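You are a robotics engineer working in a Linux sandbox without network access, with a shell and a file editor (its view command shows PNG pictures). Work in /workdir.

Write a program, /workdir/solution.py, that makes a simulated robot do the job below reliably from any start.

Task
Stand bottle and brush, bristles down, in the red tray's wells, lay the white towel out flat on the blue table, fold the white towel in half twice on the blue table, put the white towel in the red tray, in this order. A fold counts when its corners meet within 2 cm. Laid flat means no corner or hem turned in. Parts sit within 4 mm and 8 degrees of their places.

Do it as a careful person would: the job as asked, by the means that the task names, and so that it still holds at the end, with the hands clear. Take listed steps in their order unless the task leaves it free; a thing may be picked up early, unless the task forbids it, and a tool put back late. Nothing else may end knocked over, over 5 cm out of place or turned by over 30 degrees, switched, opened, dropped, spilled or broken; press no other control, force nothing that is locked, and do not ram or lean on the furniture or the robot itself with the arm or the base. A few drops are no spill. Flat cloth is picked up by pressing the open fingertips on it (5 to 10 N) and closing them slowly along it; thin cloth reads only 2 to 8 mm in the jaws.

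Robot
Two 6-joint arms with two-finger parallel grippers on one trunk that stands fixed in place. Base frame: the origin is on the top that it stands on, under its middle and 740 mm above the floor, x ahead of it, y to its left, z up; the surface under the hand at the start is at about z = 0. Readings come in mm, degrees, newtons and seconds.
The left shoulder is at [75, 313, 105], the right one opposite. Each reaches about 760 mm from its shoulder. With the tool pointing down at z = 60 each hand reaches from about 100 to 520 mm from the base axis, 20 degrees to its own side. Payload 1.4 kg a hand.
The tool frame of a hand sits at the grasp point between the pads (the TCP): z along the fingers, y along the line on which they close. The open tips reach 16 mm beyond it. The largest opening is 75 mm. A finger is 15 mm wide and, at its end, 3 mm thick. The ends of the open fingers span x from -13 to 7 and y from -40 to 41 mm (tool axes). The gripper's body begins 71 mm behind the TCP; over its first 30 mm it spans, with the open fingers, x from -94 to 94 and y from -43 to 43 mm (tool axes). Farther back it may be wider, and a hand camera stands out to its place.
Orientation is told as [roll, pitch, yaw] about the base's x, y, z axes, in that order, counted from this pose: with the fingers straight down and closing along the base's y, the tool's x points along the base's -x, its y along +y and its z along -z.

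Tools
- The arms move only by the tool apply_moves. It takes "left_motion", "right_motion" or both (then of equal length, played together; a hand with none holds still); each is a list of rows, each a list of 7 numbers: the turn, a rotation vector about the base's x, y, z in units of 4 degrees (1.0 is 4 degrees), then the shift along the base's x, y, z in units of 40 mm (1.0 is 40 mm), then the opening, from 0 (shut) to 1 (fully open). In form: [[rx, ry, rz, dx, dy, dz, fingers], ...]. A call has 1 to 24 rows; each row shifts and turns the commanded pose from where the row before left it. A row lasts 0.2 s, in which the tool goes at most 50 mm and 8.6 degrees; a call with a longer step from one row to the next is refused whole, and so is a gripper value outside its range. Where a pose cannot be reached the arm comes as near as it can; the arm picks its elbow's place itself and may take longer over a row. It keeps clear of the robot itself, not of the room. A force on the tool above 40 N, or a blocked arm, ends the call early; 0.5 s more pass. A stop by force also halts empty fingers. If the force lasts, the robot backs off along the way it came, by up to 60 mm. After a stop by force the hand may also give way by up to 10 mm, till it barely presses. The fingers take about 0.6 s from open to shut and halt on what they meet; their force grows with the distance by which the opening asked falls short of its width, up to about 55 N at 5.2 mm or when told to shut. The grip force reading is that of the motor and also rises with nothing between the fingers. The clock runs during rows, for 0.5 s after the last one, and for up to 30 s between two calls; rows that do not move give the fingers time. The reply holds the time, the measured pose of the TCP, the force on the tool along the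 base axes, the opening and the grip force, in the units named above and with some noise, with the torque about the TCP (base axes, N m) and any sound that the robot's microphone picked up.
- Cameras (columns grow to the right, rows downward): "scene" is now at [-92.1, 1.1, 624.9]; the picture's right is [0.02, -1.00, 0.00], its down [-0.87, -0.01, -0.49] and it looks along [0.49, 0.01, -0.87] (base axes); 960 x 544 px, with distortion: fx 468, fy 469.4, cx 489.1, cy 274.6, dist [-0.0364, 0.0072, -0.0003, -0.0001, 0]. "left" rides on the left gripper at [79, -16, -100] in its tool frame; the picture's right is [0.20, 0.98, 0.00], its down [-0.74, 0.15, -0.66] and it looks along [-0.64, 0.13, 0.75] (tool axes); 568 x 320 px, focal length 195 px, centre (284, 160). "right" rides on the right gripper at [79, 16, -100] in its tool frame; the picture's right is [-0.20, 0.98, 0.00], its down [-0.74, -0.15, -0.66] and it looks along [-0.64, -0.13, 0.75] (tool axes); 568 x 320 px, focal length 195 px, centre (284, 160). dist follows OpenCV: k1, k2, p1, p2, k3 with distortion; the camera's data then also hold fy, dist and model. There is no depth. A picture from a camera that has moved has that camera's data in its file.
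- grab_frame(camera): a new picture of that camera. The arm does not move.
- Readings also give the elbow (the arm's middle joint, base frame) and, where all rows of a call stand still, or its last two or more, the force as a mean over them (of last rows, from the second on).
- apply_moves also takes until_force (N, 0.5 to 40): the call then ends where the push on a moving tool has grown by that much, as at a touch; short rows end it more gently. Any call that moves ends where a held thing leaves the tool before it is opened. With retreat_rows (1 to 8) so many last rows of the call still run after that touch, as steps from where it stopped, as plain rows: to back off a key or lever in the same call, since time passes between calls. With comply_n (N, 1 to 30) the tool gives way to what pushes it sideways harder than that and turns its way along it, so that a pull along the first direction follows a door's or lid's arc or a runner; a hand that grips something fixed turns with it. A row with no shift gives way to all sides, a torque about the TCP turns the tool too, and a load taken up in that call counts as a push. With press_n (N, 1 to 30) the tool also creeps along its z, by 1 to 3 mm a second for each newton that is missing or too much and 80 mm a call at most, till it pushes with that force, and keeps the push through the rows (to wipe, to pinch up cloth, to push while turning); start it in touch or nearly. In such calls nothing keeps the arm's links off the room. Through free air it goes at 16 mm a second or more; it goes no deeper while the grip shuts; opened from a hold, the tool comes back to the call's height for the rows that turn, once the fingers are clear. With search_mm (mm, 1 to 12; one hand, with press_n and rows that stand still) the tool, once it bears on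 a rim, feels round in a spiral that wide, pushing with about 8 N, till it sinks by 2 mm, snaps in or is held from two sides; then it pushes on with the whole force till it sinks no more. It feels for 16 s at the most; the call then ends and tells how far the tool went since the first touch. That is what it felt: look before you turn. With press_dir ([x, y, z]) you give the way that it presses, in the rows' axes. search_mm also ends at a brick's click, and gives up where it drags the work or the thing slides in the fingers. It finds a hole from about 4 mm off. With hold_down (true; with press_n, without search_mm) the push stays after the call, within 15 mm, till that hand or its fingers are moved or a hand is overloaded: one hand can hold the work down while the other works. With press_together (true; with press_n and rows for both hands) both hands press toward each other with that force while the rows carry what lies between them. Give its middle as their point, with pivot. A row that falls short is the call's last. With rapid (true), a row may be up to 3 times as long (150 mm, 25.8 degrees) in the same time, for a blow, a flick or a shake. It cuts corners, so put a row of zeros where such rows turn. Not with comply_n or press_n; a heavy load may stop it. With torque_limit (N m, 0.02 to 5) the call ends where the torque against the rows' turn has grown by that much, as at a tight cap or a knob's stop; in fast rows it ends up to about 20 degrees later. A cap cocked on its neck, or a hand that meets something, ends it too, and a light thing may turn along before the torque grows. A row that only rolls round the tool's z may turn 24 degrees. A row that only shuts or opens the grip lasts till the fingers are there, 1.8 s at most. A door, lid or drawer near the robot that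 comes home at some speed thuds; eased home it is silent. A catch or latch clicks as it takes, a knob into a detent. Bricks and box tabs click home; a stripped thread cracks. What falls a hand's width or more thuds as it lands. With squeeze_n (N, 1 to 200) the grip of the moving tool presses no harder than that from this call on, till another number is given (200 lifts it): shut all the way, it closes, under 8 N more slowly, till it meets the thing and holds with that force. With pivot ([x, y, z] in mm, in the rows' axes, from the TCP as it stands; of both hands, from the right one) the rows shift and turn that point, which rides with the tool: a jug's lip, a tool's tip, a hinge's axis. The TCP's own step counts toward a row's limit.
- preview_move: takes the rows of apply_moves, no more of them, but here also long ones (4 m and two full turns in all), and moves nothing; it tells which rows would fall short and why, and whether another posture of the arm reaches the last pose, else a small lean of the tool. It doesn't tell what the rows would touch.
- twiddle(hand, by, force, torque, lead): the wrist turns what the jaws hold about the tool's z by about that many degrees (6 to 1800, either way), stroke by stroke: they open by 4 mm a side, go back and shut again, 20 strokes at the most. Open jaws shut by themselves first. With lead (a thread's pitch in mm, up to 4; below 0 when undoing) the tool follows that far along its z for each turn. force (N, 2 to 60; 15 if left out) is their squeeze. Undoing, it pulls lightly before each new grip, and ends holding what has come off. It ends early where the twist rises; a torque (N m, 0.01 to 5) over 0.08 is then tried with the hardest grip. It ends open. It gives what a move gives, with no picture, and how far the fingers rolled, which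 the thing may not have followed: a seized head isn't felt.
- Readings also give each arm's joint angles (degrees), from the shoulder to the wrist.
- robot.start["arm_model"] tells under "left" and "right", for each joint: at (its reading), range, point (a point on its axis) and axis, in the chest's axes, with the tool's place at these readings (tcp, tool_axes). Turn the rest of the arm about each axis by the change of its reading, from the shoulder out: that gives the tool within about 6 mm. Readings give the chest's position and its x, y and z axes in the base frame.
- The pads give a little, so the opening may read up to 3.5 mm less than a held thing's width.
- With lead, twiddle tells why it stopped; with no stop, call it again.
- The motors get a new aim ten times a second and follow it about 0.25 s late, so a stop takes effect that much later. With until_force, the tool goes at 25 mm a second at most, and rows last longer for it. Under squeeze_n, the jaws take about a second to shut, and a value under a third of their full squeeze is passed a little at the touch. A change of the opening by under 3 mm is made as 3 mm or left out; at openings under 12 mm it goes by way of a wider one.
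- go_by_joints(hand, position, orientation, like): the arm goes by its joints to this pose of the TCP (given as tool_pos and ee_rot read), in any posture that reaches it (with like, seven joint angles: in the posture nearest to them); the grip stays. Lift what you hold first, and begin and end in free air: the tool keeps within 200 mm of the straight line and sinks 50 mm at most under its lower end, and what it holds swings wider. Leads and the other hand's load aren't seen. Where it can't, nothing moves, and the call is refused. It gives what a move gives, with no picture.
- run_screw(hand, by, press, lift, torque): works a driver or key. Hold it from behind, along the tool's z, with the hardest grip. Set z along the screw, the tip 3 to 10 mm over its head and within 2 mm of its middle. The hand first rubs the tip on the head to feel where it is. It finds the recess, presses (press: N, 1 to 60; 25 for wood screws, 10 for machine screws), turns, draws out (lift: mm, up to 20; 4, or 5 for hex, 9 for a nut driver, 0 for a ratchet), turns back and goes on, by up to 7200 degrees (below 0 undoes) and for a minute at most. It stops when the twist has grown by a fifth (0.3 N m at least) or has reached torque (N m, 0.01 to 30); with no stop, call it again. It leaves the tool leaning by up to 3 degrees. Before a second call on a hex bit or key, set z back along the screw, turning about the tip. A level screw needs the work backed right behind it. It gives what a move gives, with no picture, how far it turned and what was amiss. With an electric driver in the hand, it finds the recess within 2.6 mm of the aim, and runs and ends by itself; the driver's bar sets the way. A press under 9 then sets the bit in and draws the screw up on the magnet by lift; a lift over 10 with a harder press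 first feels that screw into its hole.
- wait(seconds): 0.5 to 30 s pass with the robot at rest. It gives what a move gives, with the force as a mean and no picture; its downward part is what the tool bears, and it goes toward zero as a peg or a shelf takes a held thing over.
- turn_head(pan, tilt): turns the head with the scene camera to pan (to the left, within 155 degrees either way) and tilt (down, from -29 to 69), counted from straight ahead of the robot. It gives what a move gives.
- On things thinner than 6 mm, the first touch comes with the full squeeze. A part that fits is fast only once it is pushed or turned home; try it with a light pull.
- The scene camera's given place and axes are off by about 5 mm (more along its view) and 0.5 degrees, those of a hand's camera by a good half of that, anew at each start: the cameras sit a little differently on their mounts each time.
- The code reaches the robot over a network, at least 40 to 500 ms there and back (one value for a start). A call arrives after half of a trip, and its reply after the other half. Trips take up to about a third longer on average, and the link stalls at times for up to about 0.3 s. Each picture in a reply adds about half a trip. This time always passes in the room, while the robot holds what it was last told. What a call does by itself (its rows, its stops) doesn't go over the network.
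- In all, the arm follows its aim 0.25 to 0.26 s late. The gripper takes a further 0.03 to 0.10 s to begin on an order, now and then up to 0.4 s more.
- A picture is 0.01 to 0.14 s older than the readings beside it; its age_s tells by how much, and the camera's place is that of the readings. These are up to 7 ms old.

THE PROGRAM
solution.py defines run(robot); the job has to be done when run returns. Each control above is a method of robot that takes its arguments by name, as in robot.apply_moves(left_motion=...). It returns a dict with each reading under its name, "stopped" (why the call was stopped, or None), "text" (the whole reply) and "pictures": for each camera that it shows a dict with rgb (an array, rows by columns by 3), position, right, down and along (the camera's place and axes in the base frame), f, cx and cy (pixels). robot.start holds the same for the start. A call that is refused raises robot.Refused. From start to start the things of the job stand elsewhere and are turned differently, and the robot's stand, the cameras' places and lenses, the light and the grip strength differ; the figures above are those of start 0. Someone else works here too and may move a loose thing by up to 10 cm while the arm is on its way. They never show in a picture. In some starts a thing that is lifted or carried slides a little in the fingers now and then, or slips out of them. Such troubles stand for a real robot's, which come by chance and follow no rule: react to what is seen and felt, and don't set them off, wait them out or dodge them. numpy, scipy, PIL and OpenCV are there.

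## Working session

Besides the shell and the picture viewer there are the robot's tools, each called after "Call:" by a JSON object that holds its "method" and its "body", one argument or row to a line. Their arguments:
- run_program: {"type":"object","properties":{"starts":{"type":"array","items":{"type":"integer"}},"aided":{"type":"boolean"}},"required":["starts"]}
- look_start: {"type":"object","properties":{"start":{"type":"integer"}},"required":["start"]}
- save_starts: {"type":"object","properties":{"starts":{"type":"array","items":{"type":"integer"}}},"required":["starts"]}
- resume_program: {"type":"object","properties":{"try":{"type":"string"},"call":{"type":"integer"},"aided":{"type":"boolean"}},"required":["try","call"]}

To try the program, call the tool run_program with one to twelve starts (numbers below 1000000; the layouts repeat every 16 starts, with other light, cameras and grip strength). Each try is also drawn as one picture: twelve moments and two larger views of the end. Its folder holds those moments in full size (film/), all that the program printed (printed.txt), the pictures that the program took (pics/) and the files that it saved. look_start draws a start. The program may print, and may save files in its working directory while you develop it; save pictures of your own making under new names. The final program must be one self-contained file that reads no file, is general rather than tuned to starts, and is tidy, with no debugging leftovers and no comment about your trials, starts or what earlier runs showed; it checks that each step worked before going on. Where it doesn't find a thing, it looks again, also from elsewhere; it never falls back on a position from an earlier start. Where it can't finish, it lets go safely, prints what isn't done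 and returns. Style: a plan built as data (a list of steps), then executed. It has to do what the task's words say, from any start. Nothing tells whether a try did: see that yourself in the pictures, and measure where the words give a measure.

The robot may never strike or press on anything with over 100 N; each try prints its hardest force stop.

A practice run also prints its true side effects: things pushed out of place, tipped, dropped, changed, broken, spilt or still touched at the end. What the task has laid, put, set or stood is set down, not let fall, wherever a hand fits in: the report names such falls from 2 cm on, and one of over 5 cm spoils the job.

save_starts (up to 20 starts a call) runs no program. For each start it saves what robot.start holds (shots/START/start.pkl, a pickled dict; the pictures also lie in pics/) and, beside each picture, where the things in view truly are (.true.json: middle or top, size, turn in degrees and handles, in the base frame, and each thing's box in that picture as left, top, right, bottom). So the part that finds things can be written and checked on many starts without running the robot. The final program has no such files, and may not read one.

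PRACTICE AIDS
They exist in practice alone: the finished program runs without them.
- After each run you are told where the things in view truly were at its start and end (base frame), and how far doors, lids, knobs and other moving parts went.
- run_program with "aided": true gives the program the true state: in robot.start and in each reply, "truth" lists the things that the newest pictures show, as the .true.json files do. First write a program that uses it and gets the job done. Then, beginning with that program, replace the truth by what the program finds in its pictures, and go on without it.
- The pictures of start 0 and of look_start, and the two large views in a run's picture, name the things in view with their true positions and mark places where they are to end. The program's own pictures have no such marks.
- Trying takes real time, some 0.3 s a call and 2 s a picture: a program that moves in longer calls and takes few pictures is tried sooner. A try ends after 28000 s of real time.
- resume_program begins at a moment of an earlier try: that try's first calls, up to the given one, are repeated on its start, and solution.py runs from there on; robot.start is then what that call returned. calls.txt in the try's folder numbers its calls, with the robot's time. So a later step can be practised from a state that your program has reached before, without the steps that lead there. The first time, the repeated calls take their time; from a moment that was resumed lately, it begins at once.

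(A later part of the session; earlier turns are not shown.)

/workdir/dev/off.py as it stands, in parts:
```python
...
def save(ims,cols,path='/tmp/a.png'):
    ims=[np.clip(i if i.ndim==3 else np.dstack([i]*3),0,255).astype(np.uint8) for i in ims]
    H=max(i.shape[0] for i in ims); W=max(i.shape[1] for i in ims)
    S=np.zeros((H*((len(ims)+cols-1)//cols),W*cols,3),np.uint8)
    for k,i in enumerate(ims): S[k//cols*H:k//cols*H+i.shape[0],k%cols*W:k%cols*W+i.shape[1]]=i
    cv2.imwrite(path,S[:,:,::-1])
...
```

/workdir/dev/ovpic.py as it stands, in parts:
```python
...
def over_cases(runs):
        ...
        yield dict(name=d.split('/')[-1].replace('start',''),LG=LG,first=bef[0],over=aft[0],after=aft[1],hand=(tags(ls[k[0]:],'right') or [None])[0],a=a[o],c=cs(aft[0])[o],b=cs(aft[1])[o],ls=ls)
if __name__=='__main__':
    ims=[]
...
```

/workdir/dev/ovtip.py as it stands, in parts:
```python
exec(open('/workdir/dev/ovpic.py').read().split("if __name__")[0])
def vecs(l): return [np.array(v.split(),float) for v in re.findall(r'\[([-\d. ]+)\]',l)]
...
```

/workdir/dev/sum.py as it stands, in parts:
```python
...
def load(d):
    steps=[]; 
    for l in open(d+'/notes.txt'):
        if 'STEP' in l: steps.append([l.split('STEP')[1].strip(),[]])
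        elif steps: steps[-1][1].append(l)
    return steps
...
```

View /tmp/a.png

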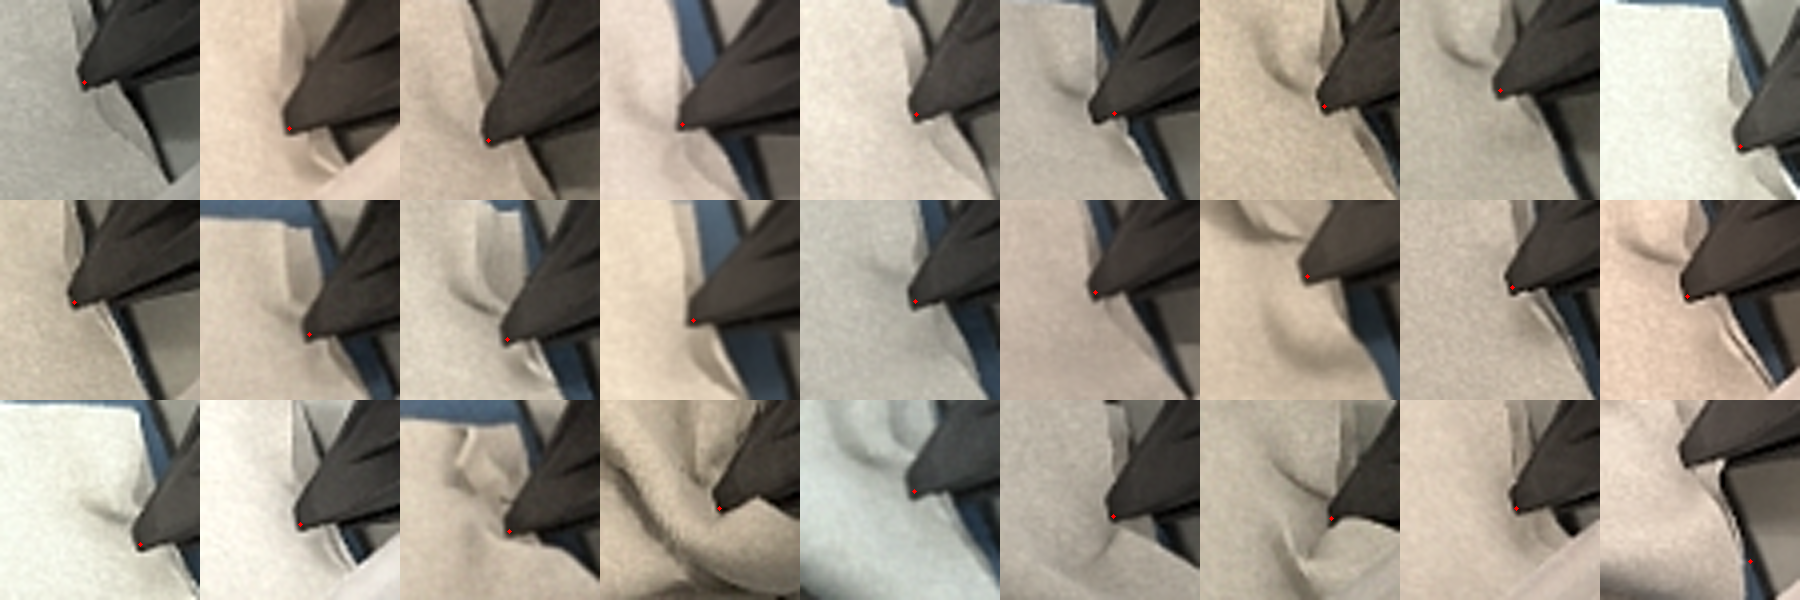

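```bash
cd /workdir; python3 - <<'E'
import pickle,numpy as np
np.set_printoptions(suppress=True,precision=2,linewidth=200)
O=[o for o in pickle.load(open('/tmp/ovtip.pkl','rb')) if o['name'][:3]!='047']
X={k:np.array([o[k] for o in O]) for k in ('sx','sy','dry','bey','tilt','y','op')}; X['z']=np.array([o['z'].mean() for o in O]); X['r']=np.array([o['name'][2]=='8' for o in O])*1.
for nm,j,sets in (('mid',0,[['r'],['sx'],['sx','sy'],['sx','sy','y'],['sx','sy','bey']]),('mid',1,[['r'],['sy'],['sy','bey'],['sy','bey','y'],['sy','bey','tilt'],['sy','bey','z'],['r','y'],['r','sy','y']]),('top',1,[['r'],['sy'],['sy','r'],['sy','r','y'],['sy','r','z']])):
    e=np.array([o[nm][j] for o in O])
    for xs in sets:
        A=np.c_[np.array([X[x] for x in xs]).T,np.ones(len(O))]; w=np.linalg.lstsq(A,e,rcond=None)[0]; print(nm,'xy'[j],dict(zip(xs+['1'],np.round(w,2).tolist())),'res',round(float(np.sqrt(((e-A@w)**2).sum()/(len(e)-len(w)))),1))
E
for s in 140 142 143 145 147; do awk '/STEP fold_across/,/STEP stow/' runs/071_start$s/notes.txt | grep -E "pressed|pinched|over R|dry" | cut -c8-110 | tr '\n' ' '; echo; done; for s in 154 158 159;  do awk '/STEP fold_across/,/STEP stow/' runs/073_start$s/notes.txt | grep -E "pressed|pinched|over R|dry" | cut -c8-110| tr '\n' ' '; echo; done; t=$(grep "STEP fold_across" runs/073_start158/notes.txt | awk '{print $1}'); awk -v t=$t '$1>t+25' runs/073_start158/trace.txt | head -14 | cut -c1-190
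```

```text
mid x {'r': 3.99, '1': -6.71} res 3.6
mid x {'sx': 0.92, '1': -7.04} res 3.7
mid x {'sx': 0.75, 'sy': 0.3, '1': -7.05} res 3.3
mid x {'sx': 1.13, 'sy': 0.25, 'y': -0.02, '1': -18.19} res 3.2
mid x {'sx': 0.74, 'sy': 0.29, 'bey': 0.06, '1': -7.67} res 3.4
mid y {'r': 5.74, '1': -1.29} res 4.6
mid y {'sy': 0.46, '1': 0.55} res 4.6
mid y {'sy': 0.32, 'bey': 0.63, '1': -5.93} res 4.2
mid y {'sy': 0.38, 'bey': 0.69, 'y': 0.05, '1': 15.08} res 3.5
mid y {'sy': 0.38, 'bey': 0.57, 'tilt': 0.56, '1': -27.06} res 4.0
mid y {'sy': 0.37, 'bey': 0.67, 'z': -0.42, '1': 5.15} res 3.4
mid y {'r': 6.4, 'y': 0.04, '1': 17.69} res 4.1
mid y {'r': 4.01, 'sy': 0.35, 'y': 0.05, '1': 20.26} res 3.8
top y {'r': 4.56, '1': 2.0} res 4.4
top y {'sy': 0.36, '1': 3.48} res 4.4
top y {'sy': 0.22, 'r': 3.03, '1': 2.37} res 4.4
top y {'sy': 0.28, 'r': 3.43, 'y': 0.06, '1': 26.78} res 3.4
top y {'sy': 0.28, 'r': 3.09, 'z': -0.47, '1': 15.02} res 3.3
dry 13.5 [ 0.7 -0.  -0.7] pressed R [271.0, -28.1, 22.3] [-8.7, 0.0, 0.6] F[0.3, 2.1, 5.8] o41.6 g0.1  pinched R [265.2, -48.0, 28.7] [-9.3, 1.2, 0.5] F[-0.2, 1.3, -0.6] o4.9 g32.5  over R [260.7, -430.2, 39.2] [39.4, 4.8, -8.4] F[0.6, 0.7, 1.2] o4.5 g32.6  
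dry 16.5 [ 0.2  0.6 -0.8] pressed R [278.9, 19.6, 22.2] [-8.8, -0.7, 0.1] F[0.8, 0.7, 4.5] o42.3 g0.1  pinched R [276.2, 1.7, 31.8] [-8.7, -0.2, 0.2] F[-0.5, -2.0, -0.5] o3.8 g59.0  over R [267.1, -372.2, 39.0] [40.4, 4.7, -7.1] F[1.4, 0.3, 3.2] o3.8 g59.1  
dry 4.0 [-0.6  0.7 -0.7] pressed R [263.6, 99.0, 24.2] [-8.9, -19.7, -2.8] F[2.6, 4.7, 5.8] o41.3 g0.1  pinched R [261.7, 80.8, 32.6] [-9.1, -19.7, -2.9] F[-3.8, -4.7, -1.0] o3.8 g52.2  over R [263.1, -337.4, 37.0] [43.4, -5.4, -19.2] F[-0.8, 3.9, 1.8] o3.5 g49.7  
dry 10.5 [ 0.1 -0.  -0.4] pressed R [269.6, -26.7, 22.4] [-9.0, 0.6, 2.6] F[0.5, 1.9, 6.3] o41.5 g0.0  pinched R [266.1, -43.7, 30.9] [-8.8, 1.3, 2.4] F[0.0, -0.6, -0.5] o4.1 g52.3  over R [255.9, -443.0, 38.4] [38.0, 0.2, -5.1] F[2.3, -1.4, 0.5] o4.1 g52.5  
dry 11.5 [-0.8  1.1 -0.7] pressed R [280.8, -8.8, 18.1] [-9.0, -0.3, -3.2] F[2.1, 2.5, 7.2] o42.0 g0.0  pinched R [276.6, -29.0, 25.6] [-9.6, 0.7, -3.4] F[-0.8, -0.5, -0.5] o4.3 g57.5  over R [254.3, -432.4, 39.3] [38.9, 5.8, -10.3] F[-3.2, 5.2, 0.1] o3.8 g56.8  
dry 8.5 [ 0.4  0.4 -0.6] pressed R [272.0, -5.9, 22.3] [-9.2, 0.2, 1.4] F[1.6, 1.7, 5.4] o42.2 g0.1  pinched R [267.1, -24.8, 29.4] [-9.4, 1.3, 1.5] F[-0.1, 0.7, -1.6] o4.1 g54.1  over R [246.4, -439.4, 38.6] [38.1, 3.0, -7.5] F[-2.9, 3.1, 0.1] o4.1 g53.9  
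dry 16.0 [ 0.4  0.  -0.9] pressed R [280.2, 12.2, 22.1] [-8.6, 0.0, 2.2] F[2.3, 2.6, 6.3] o42.4 g0.3  pinched R [276.8, -5.2, 30.8] [-8.8, 0.2, 2.4] F[-2.0, -1.5, -0.6] o4.0 g58.9  over R [264.2, -373.9, 39.1] [40.2, 5.8, -8.3] F[1.1, -0.6, 3.0] o4.0 g59.0  
dry 4.5 [ 0.2 -0.4  0.1] pressed R [251.1, 96.9, 24.9] [-9.7, -18.8, 0.5] F[1.5, 5.0, 4.6] o41.8 g0.0  pinched R [250.7, 78.2, 34.3] [-9.5, -19.4, 0.8] F[-0.9, -2.2, 0.1] o4.6 g36.4  over R [265.2, -336.3, 37.6] [43.3, -3.6, -20.5] F[-1.2, 2.9, 0.1] o4.2 g34.4  
 303.1 R [281.8, 11.9, 57.7] [-8.9, 0.3, 2.1] o42.4 rows 1   [[330, -392, 11], [335, -390, 3], [345, 29, 4], [335, 22, 10]] top 18.0 tray [265.0, 250.0]
 303.9 R [280.0, 12.1, 53.0] [-9.0, 0.4, 2.3] o42.4 rows 1   [[330, -392, 11], [335, -390, 3], [345, 29, 4], [335, 22, 10]] top 18.0 tray [265.0, 250.0]
 305.6 R [279.9, 12.1, 27.6] [-8.7, 0.1, 2.3] o42.4 rows 5 {'until_force': 12}  [[330, -392, 11], [335, -390, 3], [345, 29, 4], [335, 22, 10]] top 18.0 tray [265.0, 250.0]
 307.6 R [280.2, 12.2, 22.1] [-8.6, 0.0, 2.2] o42.4 rows 7 {'press_n': 5, 'press_dir': [0, 0, -1]}  [[330, -392, 11], [335, -390, 3], [345, 29, 5], [334, 22, 10]] top 18.0 tray [265.0, 250.0
 310.1 R [279.9, 1.7, 23.4] [-7.3, -1.1, 2.6] o6.4 rows 10 {'press_n': 5, 'press_dir': [0, 0, -1], 'squeeze_n': 200}  [[333, -385, 12], [338, -383, 3], [328, 33, 22], [322, 27, 20]] top 22.0
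 310.9 R [279.9, 1.7, 23.4] [-7.3, -1.1, 2.6] o6.4 rows 1   [[333, -385, 12], [338, -383, 3], [328, 33, 22], [322, 27, 20]] top 22.0 tray [265.0, 250.0]
 312.2 R [278.6, -3.0, 26.3] [-8.2, -0.4, 2.4] o4.0 rows 1   [[333, -385, 12], [338, -383, 3], [320, 29, 24], [316, 23, 22]] top 24.0 tray [265.0, 250.0]
 313.0 R [276.8, -5.2, 30.8] [-8.8, 0.2, 2.4] o4.0 rows 1   [[333, -385, 12], [338, -383, 3], [320, 28, 25], [313, 22, 24]] top 29.0 tray [265.0, 250.0]
 320.3 R [266.4, -353.7, 71.0] [38.8, 4.8, -7.2] o4.0 rows 31   [[333, -385, 12], [338, -383, 3], [311, -333, 76], [298, -340, 74]] top 76.0
 321.7 R [265.0, -373.9, 40.7] [40.1, 5.7, -8.2] o4.0 rows 4   [[332, -388, 12], [337, -386, 3], [303, -358, 54], [293, -366, 48]] top 54.0
 322.5 R [265.2, -373.9, 40.1] [40.1, 5.7, -8.2] o4.0 rows 1   [[332, -388, 12], [337, -386, 3], [303, -358, 53], [293, -366, 47]] top 53.0
 323.2 R [264.2, -373.9, 39.1] [40.2, 5.8, -8.3] o4.0 rows 1   [[332, -388, 12], [337, -386, 3], [301, -358, 53], [292, -366, 47]] top 53.0
 324.4 R [264.9, -374.8, 36.9] [40.1, 5.7, -8.5] o22.0 rows 2   [[331, -387, 9], [335, -385, 3], [331, -385, 19], [315, -404, 16]] top 35.0
 326.6 R [262.6, -410.6, 99.6] [34.3, -8.3, -8.8] o22.0 rows 8   [[331, -387, 9], [335, -385, 3], [331, -385, 19], [317, -404, 10]] top 34.0
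```

```bash
cd /workdir; cat > dev/heldpic.py <<'E'
exec(open('/workdir/dev/ovpic.py').read().split("if __name__")[0])
ims=[]
for C in over_cases(sys.argv[1:]):
    k=[i for i,l in enumerate(C['ls']) if ' held ' in l][-1]; tags=[l.split()[2]+'_scene' for l in C['ls'][k:] if ' look ' in l and ' scene' in l]
    for tag in tags[:2]:
        im=np.ascontiguousarray(C['LG'][tag][0]['rgb'][130:400,440:900]); cv2.putText(im,C['name'],(3,14),0,.5,(255,255,0),1); ims.append(im)
save(ims[:16],4)
E
python3 dev/heldpic.py 049
```

```text
(no output)
```

View /tmp/a.png

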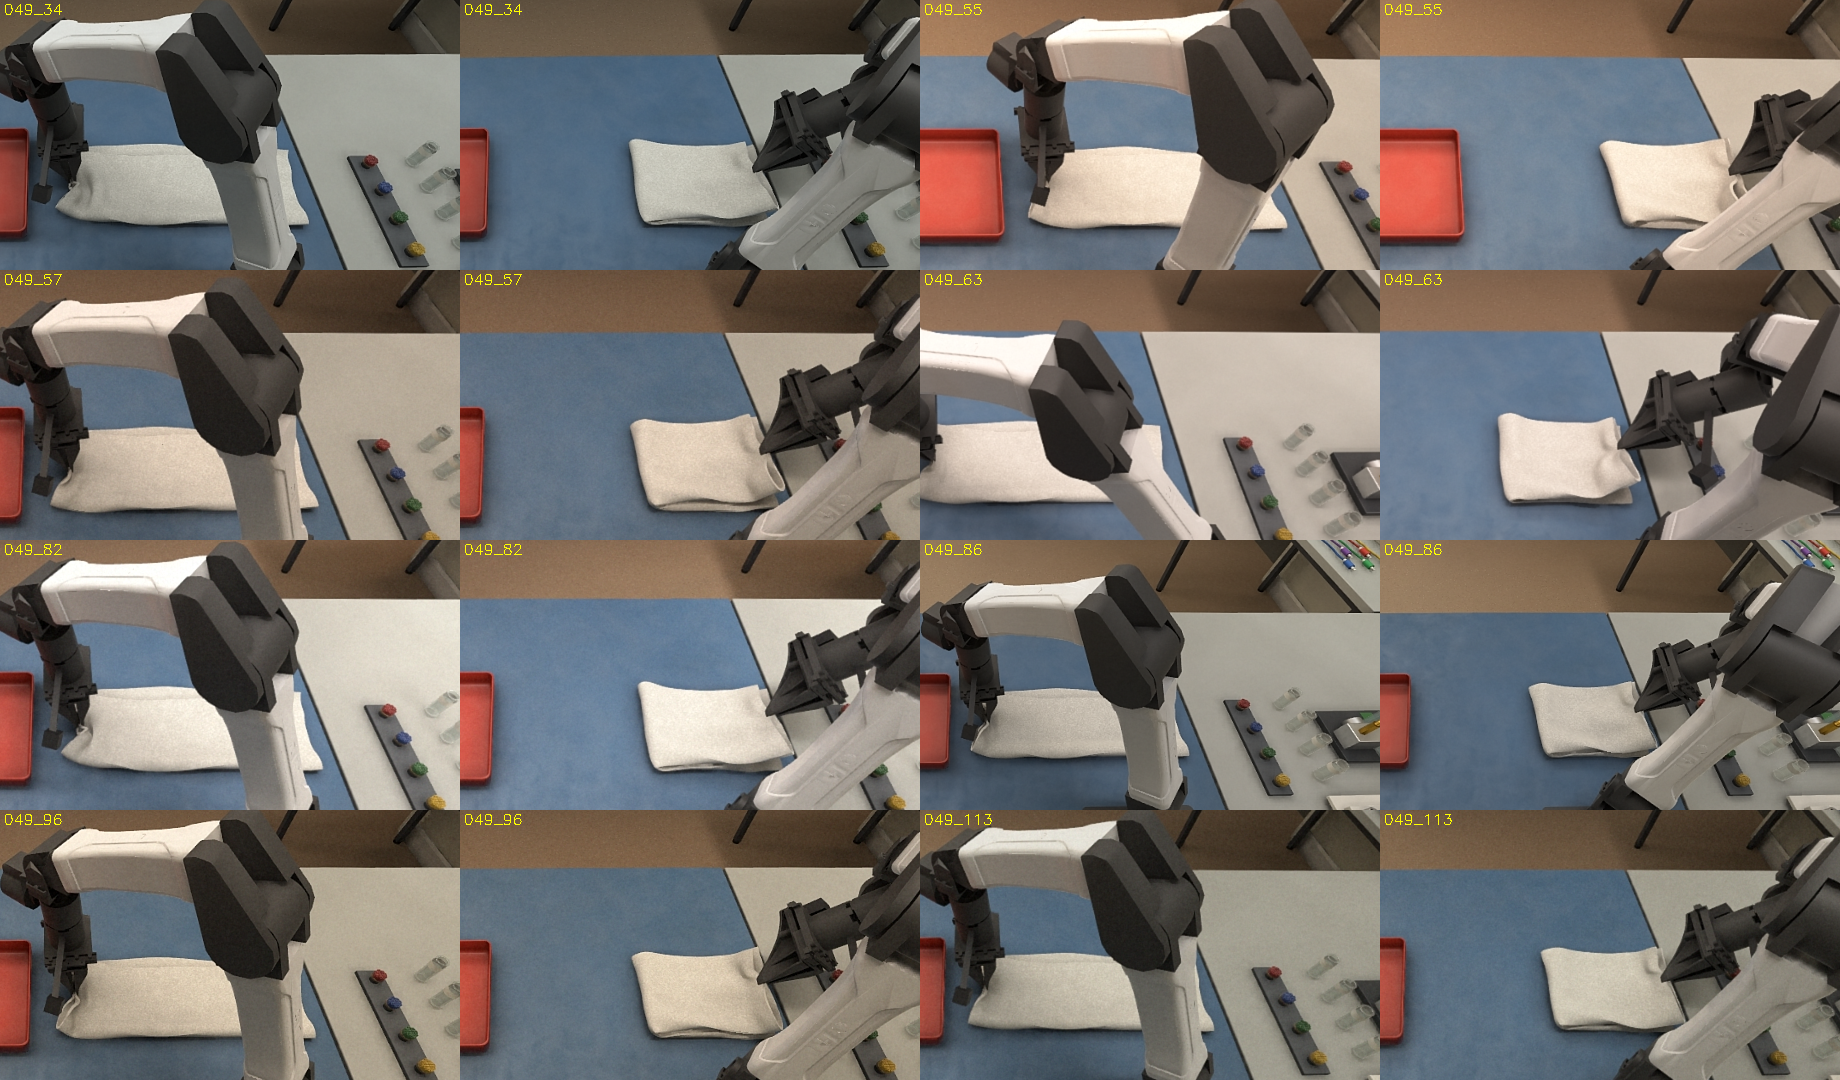

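```bash
cd /workdir; grep -l " grip [0-9]" runs/*/notes.txt | cut -d/ -f2 | cut -d_ -f1 | uniq -c; for r in $(grep -l " grip [0-9]" runs/*/notes.txt | cut -d/ -f2 | cut -d_ -f1 | uniq); do echo == $r; python3 dev/sum.py $r f2 | sed -E 's/c2 [-0-9,]+ c1 [-0-9,]+//' | cut -c1-170; done
```

```text
      9 029
     10 030
     11 031
     10 032
     10 036
     12 043
     10 044
      1 045
      1 046
     11 047
      9 048
== 029
  0 D L(-1,-5) R(-6,-4) | g40 F2 o6.1 c0(-5,-3) c2(-19,-6) c3(-19,-24) S31| ST o6.8 c0(-3,-1) c2(-14,-11) c3(-10,-21) S23 c1 337,75,8| 
  1 D L(-8,-9) R(-6,-3) | g22 F2 o5.7 c0(-5,-3) c2(-4,0) c3(-14,-7) S16| g22 F2 o4.2 c0(-7,-3) c2(-1,-2) c3(-17,-5) S18| g22 F2 o7.5 c0(-6,-1) c2(-34,-48) c3(-13,-6) S59|
  4 D L(7,4) R(16,1) | g40 F2 o4.2 c0(16,1) c2(2,-13) c3(13,-3) S20| ST o9.0 c0(17,3) c2(6,-6) c3(18,6) S19 c1 312,81,12| check failed: lay the towel out flat; check fail
  6 D L(1,-7) R(-11,-4) | g22 F2 o3.8 c0(-10,-3) c2(-15,5) c3(-15,-5) S16| g22 F2 o6.1 c0(-11,-2) c2(-5,6) c3(-15,-3) S15| g22 F2 o2.6 c0(51,31) c2(21,-4) c3(23,7) S60| c
  7 lay the towel out flat: the towel has been moved; check failed: lay the towel out flat; lay the towel out flat: the towel has been moved; check failed: lay the towel 
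  8 D L(-16,-5) R(4,7) | g22 F2 o4.1 c0(6,5) c2(22,6) c3(-1,-2) S24| ST o8.4 c0(6,6) c2(29,20) c3(3,5) S35 c1 314,-28,7| 
  9 D L(-14,1) R(2,7) | g22 F2 o4.2 c0(5,7) c2(28,15) c3(7,-5) S32| ST o8.8 c0(8,7) c2(32,23) c3(9,-1) S39 c1 327,54,7| 
 11 D L(-8,-17) R(-15,2) | g40 F2 o6.3 c0(-13,0) c2(-19,-15) c3(-16,-8) S24| ST o8.2 c0(-17,-7) c2(-16,-21) c3(-20,-13) S26 c1 340,44,7| stand the bottle in its well: the
 14 D L(-1,-6) R(-13,-4) | g40 F2 o3.9 c0(-13,-3) c2(4,8) c3(3,-5) S20| ST o8.6 c0(-11,-5) c2(11,17) c3(9,5) S31 c1 328,129,7| 
 15 D L(-1,-10) R(10,2) | g22 F2 o5.7 c0(9,1) c2(-5,0) c3(-3,-6) S14| g22 F2 o8.3 c0(5,-5) c2(-15,-10) c3(-11,-11) S21| g22 F2 o6.4 c0(2,-16) c2(-9,-45) c3(2,-30) S46| ch
== 030
  0 D L(-25,14) R(11,6) | g70 F2 o4.4 c0(10,5) c2(23,10) c3(2,9) S25| ST o6.8 c0(9,9) c2(24,23) c3(10,21) S33 c1 335,63,14| check failed: lay the towel out flat; check fa
  2 D L(-9,-4) R(20,10) | g70 F2 o4.3 c0(19,9) c2(3,15) c3(0,-3) S22| ST o8.6 c0(16,7) c2(8,14) c3(-1,-1) S19 c1 328,75,7| 
  3 D L(-1,-13) R(-6,-1) | g70 F2 o5.6 c0(-4,-1) c2(-14,2) c3(-9,-2) S14| ST o8.8 c0(-2,-3) c2(-3,0) c3(-3,0) S4 c1 336,89,7| 
  5 D L(-6,-5) R(-6,-4) | g70 F2 o5.1 c0(-4,-4) c2(-5,18) c3(-9,6) S22| ST o8.6 c0(-4,-4) c2(2,19) c3(-7,9) S24 c1 325,15,7| check failed: lay the towel out flat
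  7 D L(-9,1) R(1,2) | g70 F2 o3.6 c0(3,3) c2(1,18) c3(-16,-4) S28| ST o8.8 c0(3,5) c2(5,24) c3(-7,-3) S30 c1 344,-25,7| 
  8 D L(1,-8) R(8,-1) | g70 F2 o4.3 c0(10,-1) c2(8,21) c3(3,8) S22| ST o8.4 c0(14,-1) c2(11,21) c3(2,6) S24 c1 321,-25,7| 
  9 D L(-1,-7) R(7,-2) | g70 F2 o4.6 c0(9,-2) c2(11,14) c3(8,6) S18| ST o8.6 c0(10,-2) c2(15,16) c3(11,10) S22 c1 329,57,7| 
 10 D L(2,-10) R(-3,0) | g70 F2 o4.3 c0(-3,-2) c2(-11,10) c3(-9,-11) S21| ST o6.9 c0(-3,1) c2(1,15) c3(-4,-4) S20 c1 330,51,7| fold the towel in half again: the towel is 
 11 D L(5,-7) R(-3,-4) | g70 F2 o4.0 c0(-2,-5) c2(-9,16) c3(-3,2) S22| ST o7.7 c0(-1,-1) c2(-5,20) c3(4,7) S21 c1 339,20,7| check failed: lay the towel out flat; check fa
 15 D L(-1,-8) R(-1,-2) | g70 F2 o3.8 c0(0,-2) c2(-17,20) c3(-20,13) S28| ST o8.1 c0(-2,-4) c2(-15,17) c3(-19,9) S25 c1 345,164,7| check failed: lay the towel out flat
== 031
 16 D L(-2,-9) R(-1,-8) | g70 F2 o4.2 c0(0,-7) c2(-1,9) c3(0,-3) S16| ST o8.2 c0(-1,-5) c2(3,10) c3(1,-2) S16 c1 329,77,7| 
 17 D L(-12,-9) R(-10,-2) | g70 F2 o4.2 c0(-8,-3) c2(-8,-3) c3(-13,-18) S22| ST o6.4 c0(-7,-3) c2(4,3) c3(-4,-9) S14 c1 327,75,7| check failed: lay the towel out flat
 18 D L(-1,-8) R(20,1) | F2 o c0(20,1) c2(17,417) c3(16,409) S417| F2 o c0(20,1) c2(17,417) c3(16,409) S417| F2 o c0(20,1) c2(17,417) c3(16,409) S417| check failed: lay t
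 19 D L(-14,-10) R(-8,3) | g70 F2 o6.2 c0(-8,2) c2(-4,0) c3(-18,-7) S19| ST o8.3 c0(-8,2) c2(7,7) c3(-14,-2) S23 c1 323,79,7| 
 20 D L(2,9) R(15,-1) | g70 F2 o3.9 c0(14,0) c2(13,8) c3(20,18) S27| ST o8.1 c0(19,5) c2(16,18) c3(26,31) S40 c1 313,69,12| check failed: lay the towel out flat; check fa
 21 D L(-7,-7) R(-5,3) | g70 F2 o4.0 c0(-4,3) c2(-7,10) c3(-6,1) S12| ST o8.2 c0(-5,2) c2(0,7) c3(-7,1) S9 c1 327,15,7| lay the towel out flat: the towel is not in the fi
 22 D L(-2,8) R(9,6) | g70 F2 o7.3 c0(10,6) c2(11,9) c3(10,12) S16| ST o7.3 c0(12,9) c2(14,19) c3(19,23) S30 c1 330,53,13| check failed: lay the towel out flat; check fai
 23 D L(-1,-9) R(1,0) | g70 F2 o6.4 c0(2,0) c2(-1,15) c3(-3,1) S15| ST o7.6 c0(3,-2) c2(5,22) c3(3,7) S24 c1 332,-46,7| 
 24 D L(-9,-7) R(-5,-2) | g70 F2 o4.3 c0(-4,-1) c2(1,24) c3(-9,5) S25| ST o8.6 c0(-5,-1) c2(9,31) c3(-4,12) S35 c1 328,-32,7| check failed: lay the towel out flat
 25 D L(1,-14) R(8,3) | g70 F2 o3.8 c0(8,2) c2(9,19) c3(15,15) S21| ST o8.3 c0(6,0) c2(14,20) c3(13,17) S24 c1 331,57,7| 
 30 D L(-3,-12) R(-3,1) | F2 o c0(-3,1) c2(15,421) c3(12,409) S421| F2 o c0(-3,1) c2(15,421) c3(12,409) S421| g70 F2 o4.1 c0(-2,1) c2(5,28) c3(3,22) S28| ST o7.5 c0(-2,-3
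 31 D L(-1,-7) R(8,-1) | g70 F2 o3.7 c0(9,0) c2(-7,16) c3(-4,15) S23| ST o9.4 c0(9,-1) c2(-3,14) c3(-6,12) S20 c1 328,175,7| 
== 032
 32 D L(3,-9) R(-2,-8) | check failed: lay the towel out flat
 34 D L(-6,-10) R(-4,4) | stand the bottle in its well: the bottle was stopped on its way; check failed: stand the bottle in its well; check failed: lay the towel out fla
 35 D L(-3,-10) R(-4,0) | 
 37 D L(-7,1) R(1,-2) | 
 38 D L(8,-12) R(-5,-5) | stand the brush in its well: the brush does not go into its well; lay the towel out flat: the towel is not where it was; check failed: lay the t
 39 D L(-1,-3) R(7,7) | 
 40 D L(1,8) R(1,-11) | 
 41 D L(2,-10) R(10,-1) | 
 46 D L(-1,-9) R(-10,-2) | check failed: lay the towel out flat
 47 D L(1,-15) R(-4,-2) | lay the towel out flat: the towel is not in the fingers; check failed: lay the towel out flat
== 036
 48 check failed: lay the towel out flat; check failed: lay the towel out flat; check failed: lay the towel out flat; check failed: lay the towel out flat; check failed: 
 49 lay the towel out flat: the towel is not where it was; check failed: lay the towel out flat; lay the towel out flat: the towel is not where it was; check failed: lay 
 50 D L(-7,-9) R(-7,6) | g90 F2 o5.4 c0(-6,5) c2(-9,-1) c3(-16,-6) S17| ST o9.0 c0(-6,3) c2(-1,2) c3(-13,-2) S13 c1 345,79,7| 
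 51 D L(-5,-15) R(-3,-3) | g90 F2 o5.1 c0(-1,-4) c2(-6,-2) c3(-12,-10) S16| ST o8.7 c0(-2,-5) c2(3,1) c3(-7,-6) S12 c1 328,87,7| 
 52 D L(-2,-13) R(-4,1) | g90 F2 o4.0 c0(-3,1) c2(-8,-3) c3(-10,-8) S13| ST o8.8 c0(-2,1) c2(2,-1) c3(-8,-5) S11 c1 331,84,7| 
 53 D L(-17,-7) R(-10,4) | g90 F2 o4.0 c0(-11,3) c2(-8,-4) c3(-27,-16) S31| ST o8.6 c0(-11,-1) c2(-3,-2) c3(-27,-14) S30 c1 339,27,7| fold the towel in half: the towel is
 55 D L(-4,-9) R(-4,4) | g90 F2 o4.2 c0(-4,3) c2(-2,-4) c3(-4,-13) S16| ST o7.1 c0(-3,0) c2(6,4) c3(1,-6) S11 c1 334,-42,7| 
 56 D L(-6,-5) R(-2,0) | g90 F2 o3.8 c0(0,0) c2(-10,11) c3(-13,-2) S15| ST o8.4 c0(-1,-2) c2(-4,13) c3(-12,-2) S17 c1 319,-40,7| 
 57 D L(-1,-7) R(-6,1) | g90 F2 o3.9 c0(-5,-1) c2(-13,-6) c3(-9,-18) S20| ST o8.3 c0(-5,0) c2(-6,3) c3(-12,-10) S16 c1 333,41,20| ST o c0(-5,0) c2(-6,3) c3(-12,-10) S16 c
 59 D L(-1,-1) R(3,0) | g90 F2 o3.8 c0(5,3) c2(-5,-2) c3(-7,-22) S28| ST o8.5 c0(8,6) c2(4,-3) c3(1,-20) S27 c1 330,29,7| check failed: lay the towel out flat; check fail
 62 D L(-1,-9) R(-3,-4) | g90 F2 o4.0 c0(-1,-5) c2(-1,0) c3(1,-9) S9| ST o7.9 c0(-1,-6) c2(5,3) c3(5,-6) S11 c1 322,132,7| 
 63 D L(-5,-12) R(-4,-1) | g90 F2 o3.9 c0(-3,-2) c2(-12,-8) c3(-15,-12) S19| ST o7.6 c0(-5,-5) c2(-6,-12) c3(-17,-14) S22 c1 344,172,7| stand the bottle in its well: the 
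== 043
 64 D L(-2,-16) R(-6,2) | g90 F2 o4.2 c0(-7,1) c2(-8,-3) c3(-6,-8) S10| ST o7.7 c0(-6,-1) c2(2,-4) c3(-1,-4) S9 c1 337,70,7| 
 65 D L(6,5) R(5,-1) | g90 F2 o4.0 c0(4,0) c2(-1,-15) c3(9,-2) S16| ST o8.8 c0(6,1) c2(4,0) c3(18,16) S24 c1 319,65,13| check failed: lay the towel out flat
 66 D L(-12,-7) R(-4,6) | g90 F2 o4.1 c0(-4,5) c2(-6,2) c3(-18,-7) S19| ST o8.8 c0(-6,5) c2(5,22) c3(-18,4) S29 c1 328,53,8| 
 67 D L(-5,-12) R(-12,-2) | g90 F2 o4.3 c0(-10,-3) c2(-3,-9) c3(-7,-14) S16| ST o9.0 c0(-8,-7) c2(10,-3) c3(1,-7) S18 c1 331,86,7| 
 69 D L(-10,-4) R(-4,7) | g90 F2 o5.9 c0(-3,6) c2(4,7) c3(-7,-3) S15| ST o8.4 c0(-3,2) c2(11,11) c3(-5,2) S18 c1 322,10,7| check failed: lay the towel out flat
 71 D L(-14,-3) R(-8,4) | g90 F2 o3.9 c0(-6,4) c2(-8,11) c3(-23,-3) S23| F2 o c0(-6,4) c2(-8,11) c3(-23,-3) S23| F2 o c0(-6,4) c2(-8,11) c3(-23,-3) S23| check failed: fol
 72 D L(-1,-5) R(0,-3) | g90 F2 o4.2 c0(2,-2) c2(-2,12) c3(-2,-8) S20| ST o7.8 c0(3,1) c2(3,16) c3(5,1) S16 c1 334,-19,7| check failed: lay the towel out flat
 73 D L(-7,-7) R(-7,-4) | g90 F2 o3.9 c0(-6,-4) c2(2,-1) c3(-7,-14) S16| ST o6.9 c0(-6,-4) c2(8,8) c3(-4,-7) S19 c1 344,65,7| 
 75 D L(-9,10) R(1,4) | g90 F2 o4.2 c0(0,5) c2(6,-1) c3(0,8) S11| ST o8.7 c0(3,6) c2(10,1) c3(6,9) S11 c1 337,22,12| check failed: lay the towel out flat
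 76 D L(-4,-11) R(-7,-2) | g90 F2 o6.2 c0(-7,-3) c2(-9,-2) c3(-14,-12) S18| ST o8.5 c0(-3,-5) c2(2,-3) c3(-3,-9) S9 c1 340,83,7| 
 78 D L(-2,-10) R(1,1) | g90 F2 o4.2 c0(1,0) c2(-6,7) c3(-6,-9) S16| ST o8.8 c0(1,-2) c2(1,9) c3(2,-4) S13 c1 332,130,7| check failed: lay the towel out flat
 79 D L(-3,-15) R(-10,1) | g90 F2 o3.9 c0(-9,0) c2(-20,0) c3(-20,-3) S20| ST o8.6 c0(-11,-7) c2(-16,-2) c3(-24,-10) S26 c1 354,189,7| 
== 044
 80 D L(1,-7) R(-3,-2) | g80 b10.0 b8.5 F2 o6.7 c0(0,-4) c2(-14,-1) c3(-9,-23) S25| t175 ST o6.4 c0(-4,-7) c2(-11,-3) c3(-6,-24) S25 c1 341,79,7| 
 81 D L(0,-12) R(-2,-2) | g80 b14.0 b11.0 b11.0 b11.0 F2 o7.0 c0(0,-3) c2(-9,-4) c3(-10,-12) S16| t135 ST o9.0 c0(0,-3) c2(4,-1) c3(1,-7) S7 c1 334,79,7| check failed: la
 82 D L(1,-3) R(10,0) | g80 b9.0 F2 o4.4 c0(13,0) c2(3,5) c3(7,-5) S13| t175 ST o8.4 c0(8,-6) c2(3,14) c3(0,0) S21 c1 336,68,7| stand the bottle in its well: the bottle w
 84 D L(3,-12) R(3,-7) | g80 b12.0 b11.5 b11.5 b10.5 F2 o5.9 c0(5,-7) c2(2,3) c3(6,-1) S10| t175 ST o8.2 c0(3,-9) c2(7,11) c3(10,12) S22 c1 326,75,7| check failed: lay th
 85 D L(4,-13) R(12,-2) | g80 b12.0 b10.0 b10.0 b9.5 F2 o4.2 c0(12,-1) c2(4,3) c3(6,-7) S12| t135 ST o8.4 c0(12,-2) c2(10,6) c3(9,-4) S12 c1 310,13,7| 
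 86 stand the bottle in its well: the bottle was stopped on its way; check failed: stand the bottle in its well; stand the bottle in its well: the bottle is not to be see
 87 D L(5,-7) R(-1,-7) | g80 b16.0 b12.5 b13.0 b12.5 F2 o6.0 c0(0,-7) c2(-9,7) c3(-1,-2) S17| t175 ST o8.4 c0(-2,-11) c2(-2,1) c3(3,-5) S12 c1 318,-33,7| 
 88 D L(2,-14) R(-3,-4) | g80 b18.0 b15.5 b15.5 b16.5 F2 o4.0 c0(-2,-5) c2(-3,14) c3(1,6) S19| t175 ST o8.7 c0(-4,-13) c2(-4,6) c3(0,4) S19 c1 331,-26,7| 
 90 D L(5,-14) R(-2,-2) | g80 b11.0 b7.5 F2 o4.2 c0(0,-2) c2(-12,-17) c3(-8,-20) S22| t135 ST o8.4 c0(-3,-2) c2(-5,-12) c3(-3,-17) S17 c1 333,69,7| check failed: lay the 
 91 D L(12,-11) R(7,-6) | g80 b17.5 b13.5 b13.0 b13.0 F2 o4.1 c0(9,-6) c2(-9,6) c3(5,-6) S22| t175 ST o8.4 c0(6,-9) c2(5,10) c3(9,-2) S19 c1 316,20,7| 
 94 check failed: lay the towel out flat; fold the towel in half: a hand was stopped while it carried the towel; check failed: fold the towel in half; fold the towel in h
 95 D L(1,-17) R(-1,-3) | g80 b12.5 b11.5 b10.0 b10.0 F2 o3.4 c0(-2,-4) c2(-31,-5) c3(-24,0) S31| t175 ST o6.6 c0(-3,-12) c2(-23,-6) c3(-21,-1) S24 c1 348,176,7| 
== 045
 88 g80 b16.0 b12.5 b10.0 b8.5 F2 o4.1 c0(-2,-5) c2(-6,-1) c3(-1,-12) S12| fold the towel in half again True
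== 046
 95 g80 b12.0 b10.0 b9.5 b8.5 F2 o4.0 c0(0,-4) c2(-18,-4) c3(-13,-6) S18| fold the towel in half again True
== 047
 96 D L(5,-9) R(3,-2) | g1 b22.5 b25.0 bNone F2 o4.2 c0(6,-3) c2(-10,-19) c3(-6,-30) S31| stand the bottle in its well: the bottle was stopped on its way; check failed: s
 99 D L(-5,-13) R(0,-5) | g0 b10.0 b8.0 F2 o4.0 c0(0,-5) c2(-16,-5) c3(-19,-18) S26| ST o c0(0,-5) c2(-16,-5) c3(-19,-18) S26 c1 338,-420,3| t135 ST o8.0 c0(-1,-4) c2(-2,
101 D L(-16,-7) R(-4,-2) | g0 b11.0 b10.0 b7.5 F2 o4.1 c0(-3,-1) c2(-3,-3) c3(-19,-16) S25| t135 ST o8.9 c0(-4,-1) c2(8,-2) c3(-11,-12) S21 c1 330,27,7| 
103 D L(5,-9) R(3,-4) | g0 b18.0 b23.0 b16.0 bNone F2 o4.1 c0(4,-4) c2(4,-4) c3(9,-16) S18| t135 ST o8.8 c0(1,-7) c2(12,-4) c3(15,-11) S19 c1 328,-13,7| 
104 D L(-2,-5) R(0,0) | g1 b17.0 b13.5 b13.0 b12.5 F2 o4.3 c0(1,0) c2(-4,6) c3(-8,-7) S14| t135 ST o9.0 c0(0,-1) c2(3,9) c3(0,-2) S11 c1 323,-17,7| check failed: lay the 
106 D L(-2,-9) R(-4,0) | g0 b10.5 b9.0 F2 o4.2 c0(-6,-2) c2(-25,-9) c3(-32,-34) S47| t135 ST o7.8 c0(-3,2) c2(-13,-8) c3(-9,-23) S26 c1 339,80,7| 
107 D L(6,-10) R(0,2) | g1 b18.5 b15.0 b15.5 b16.0 F2 o6.2 c0(0,1) c2(-12,-19) c3(-4,-29) S30| check failed: lay the towel out flat; check failed: fold the towel in half 
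109 D L(11,-15) R(-5,-1) | g1 b8.5 F2 o6.2 c0(-6,-2) c2(-27,-10) c3(-15,-17) S29| check failed: lay the towel out flat; check failed: fold the towel in half again; lay th
110 D L(0,-10) R(1,-7) | g0 b13.5 b15.0 b15.0 b12.5 F2 o4.2 c0(2,-7) c2(-3,-8) c3(-5,-21) S22| t120 ST o7.8 c0(0,-9) c2(3,-14) c3(2,-20) S20 c1 317,135,7| check failed: l
111 stand the brush in its well: the brush does not go into its well; check failed: stand the brush in its well; stand the brush in its well: the brush is not to be seen;
120 D L(2,-8) R(3,-5) | g0 b12.5 b9.5 b8.5 F2 o4.7 c0(4,-5) c2(-2,0) c3(-1,-12) S12| t120 ST o8.6 c0(4,-6) c2(4,-3) c3(9,-11) S14 c1 334,-8,7| 
127 D L(0,-17) R(-11,-4) | g1 b10.5 b9.0 F2 o4.5 c0(-9,-4) c2(-4,-15) c3(0,-15) S16| t135 ST o8.0 c0(-11,-7) c2(3,-14) c3(1,-11) S16 c1 333,184,7| check failed: lay the t
== 048
111 D L(1,-16) R(-4,0) | g0 b14.0 F2 o4.0 c0(-1,-1) c2(-4,14) c3(0,16) S17| ST o8.4 c0(-2,-4) c2(2,15) c3(0,18) S22 c1 349,163,7| check failed: lay the towel out flat
112 D L(0,-6) R(1,-3) | g1 b16.0 F2 o6.6 c0(3,-5) c2(-2,8) c3(-4,-1) S14| ST o8.0 c0(1,-8) c2(2,4) c3(0,-4) S12 c1 327,76,7| 
113 stand the brush in its well: the tray is not where it was; check failed: stand the brush in its well; stand the brush in its well: the brush is no longer there; check
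114 D L(-3,-4) R(5,3) | g0 b14.5 F2 o7.7 c0(8,2) c2(-3,12) c3(-4,2) S15| ST o8.0 c0(4,3) c2(-1,21) c3(-7,8) S21 c1 321,51,7| check failed: lay the towel out flat
115 D L(4,5) R(5,1) | g0 b14.0 F2 o5.9 c0(5,2) c2(-6,-3) c3(4,4) S12| ST o8.8 c0(8,6) c2(5,10) c3(14,19) S24 c1 323,71,13| check failed: lay the towel out flat; check fai
116 D L(1,-9) R(0,-3) | g0 b12.0 F2 o4.1 c0(0,-3) c2(1,3) c3(-2,-8) S11| ST o8.5 c0(1,-2) c2(9,16) c3(6,5) S20 c1 320,77,7| check failed: lay the towel out flat
117 D L(1,-11) R(2,-8) | g0 b9.5 F2 o4.1 c0(3,-8) c2(-1,0) c3(-1,-10) S10| ST o8.2 c0(2,-8) c2(4,1) c3(3,-6) S9 c1 316,22,8| 
118 D L(5,-7) R(0,-4) | g0 b11.5 F2 o4.1 c0(3,-6) c2(-2,6) c3(5,-2) S13| ST o8.9 c0(1,-7) c2(2,9) c3(6,2) S16 c1 346,75,7| stand the bottle in its well: the bottle was st
119 D L(-2,-12) R(-2,-8) | g1 b13.0 F2 o6.1 c0(-3,-8) c2(0,5) c3(0,-2) S13| ST o6.7 c0(0,-9) c2(7,12) c3(4,-2) S22 c1 334,-25,7| 
121 stand the brush in its well: the brush was stopped on its way; check failed: stand the brush in its well; stand the brush in its well: the brush is not to be seen; ch
123 D L(-11,14) R(10,5) | g1 b17.0 F2 o3.9 c0(11,6) c2(5,6) c3(-6,9) S17| ST o8.5 c0(15,10) c2(10,15) c3(7,16) S18 c1 325,3,12| stand the bottle in its well: the bottle w
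126 stand the bottle in its well: the bottle was stopped on its way; check failed: stand the bottle in its well; stand the bottle in its well: the bottle is not to be see
```

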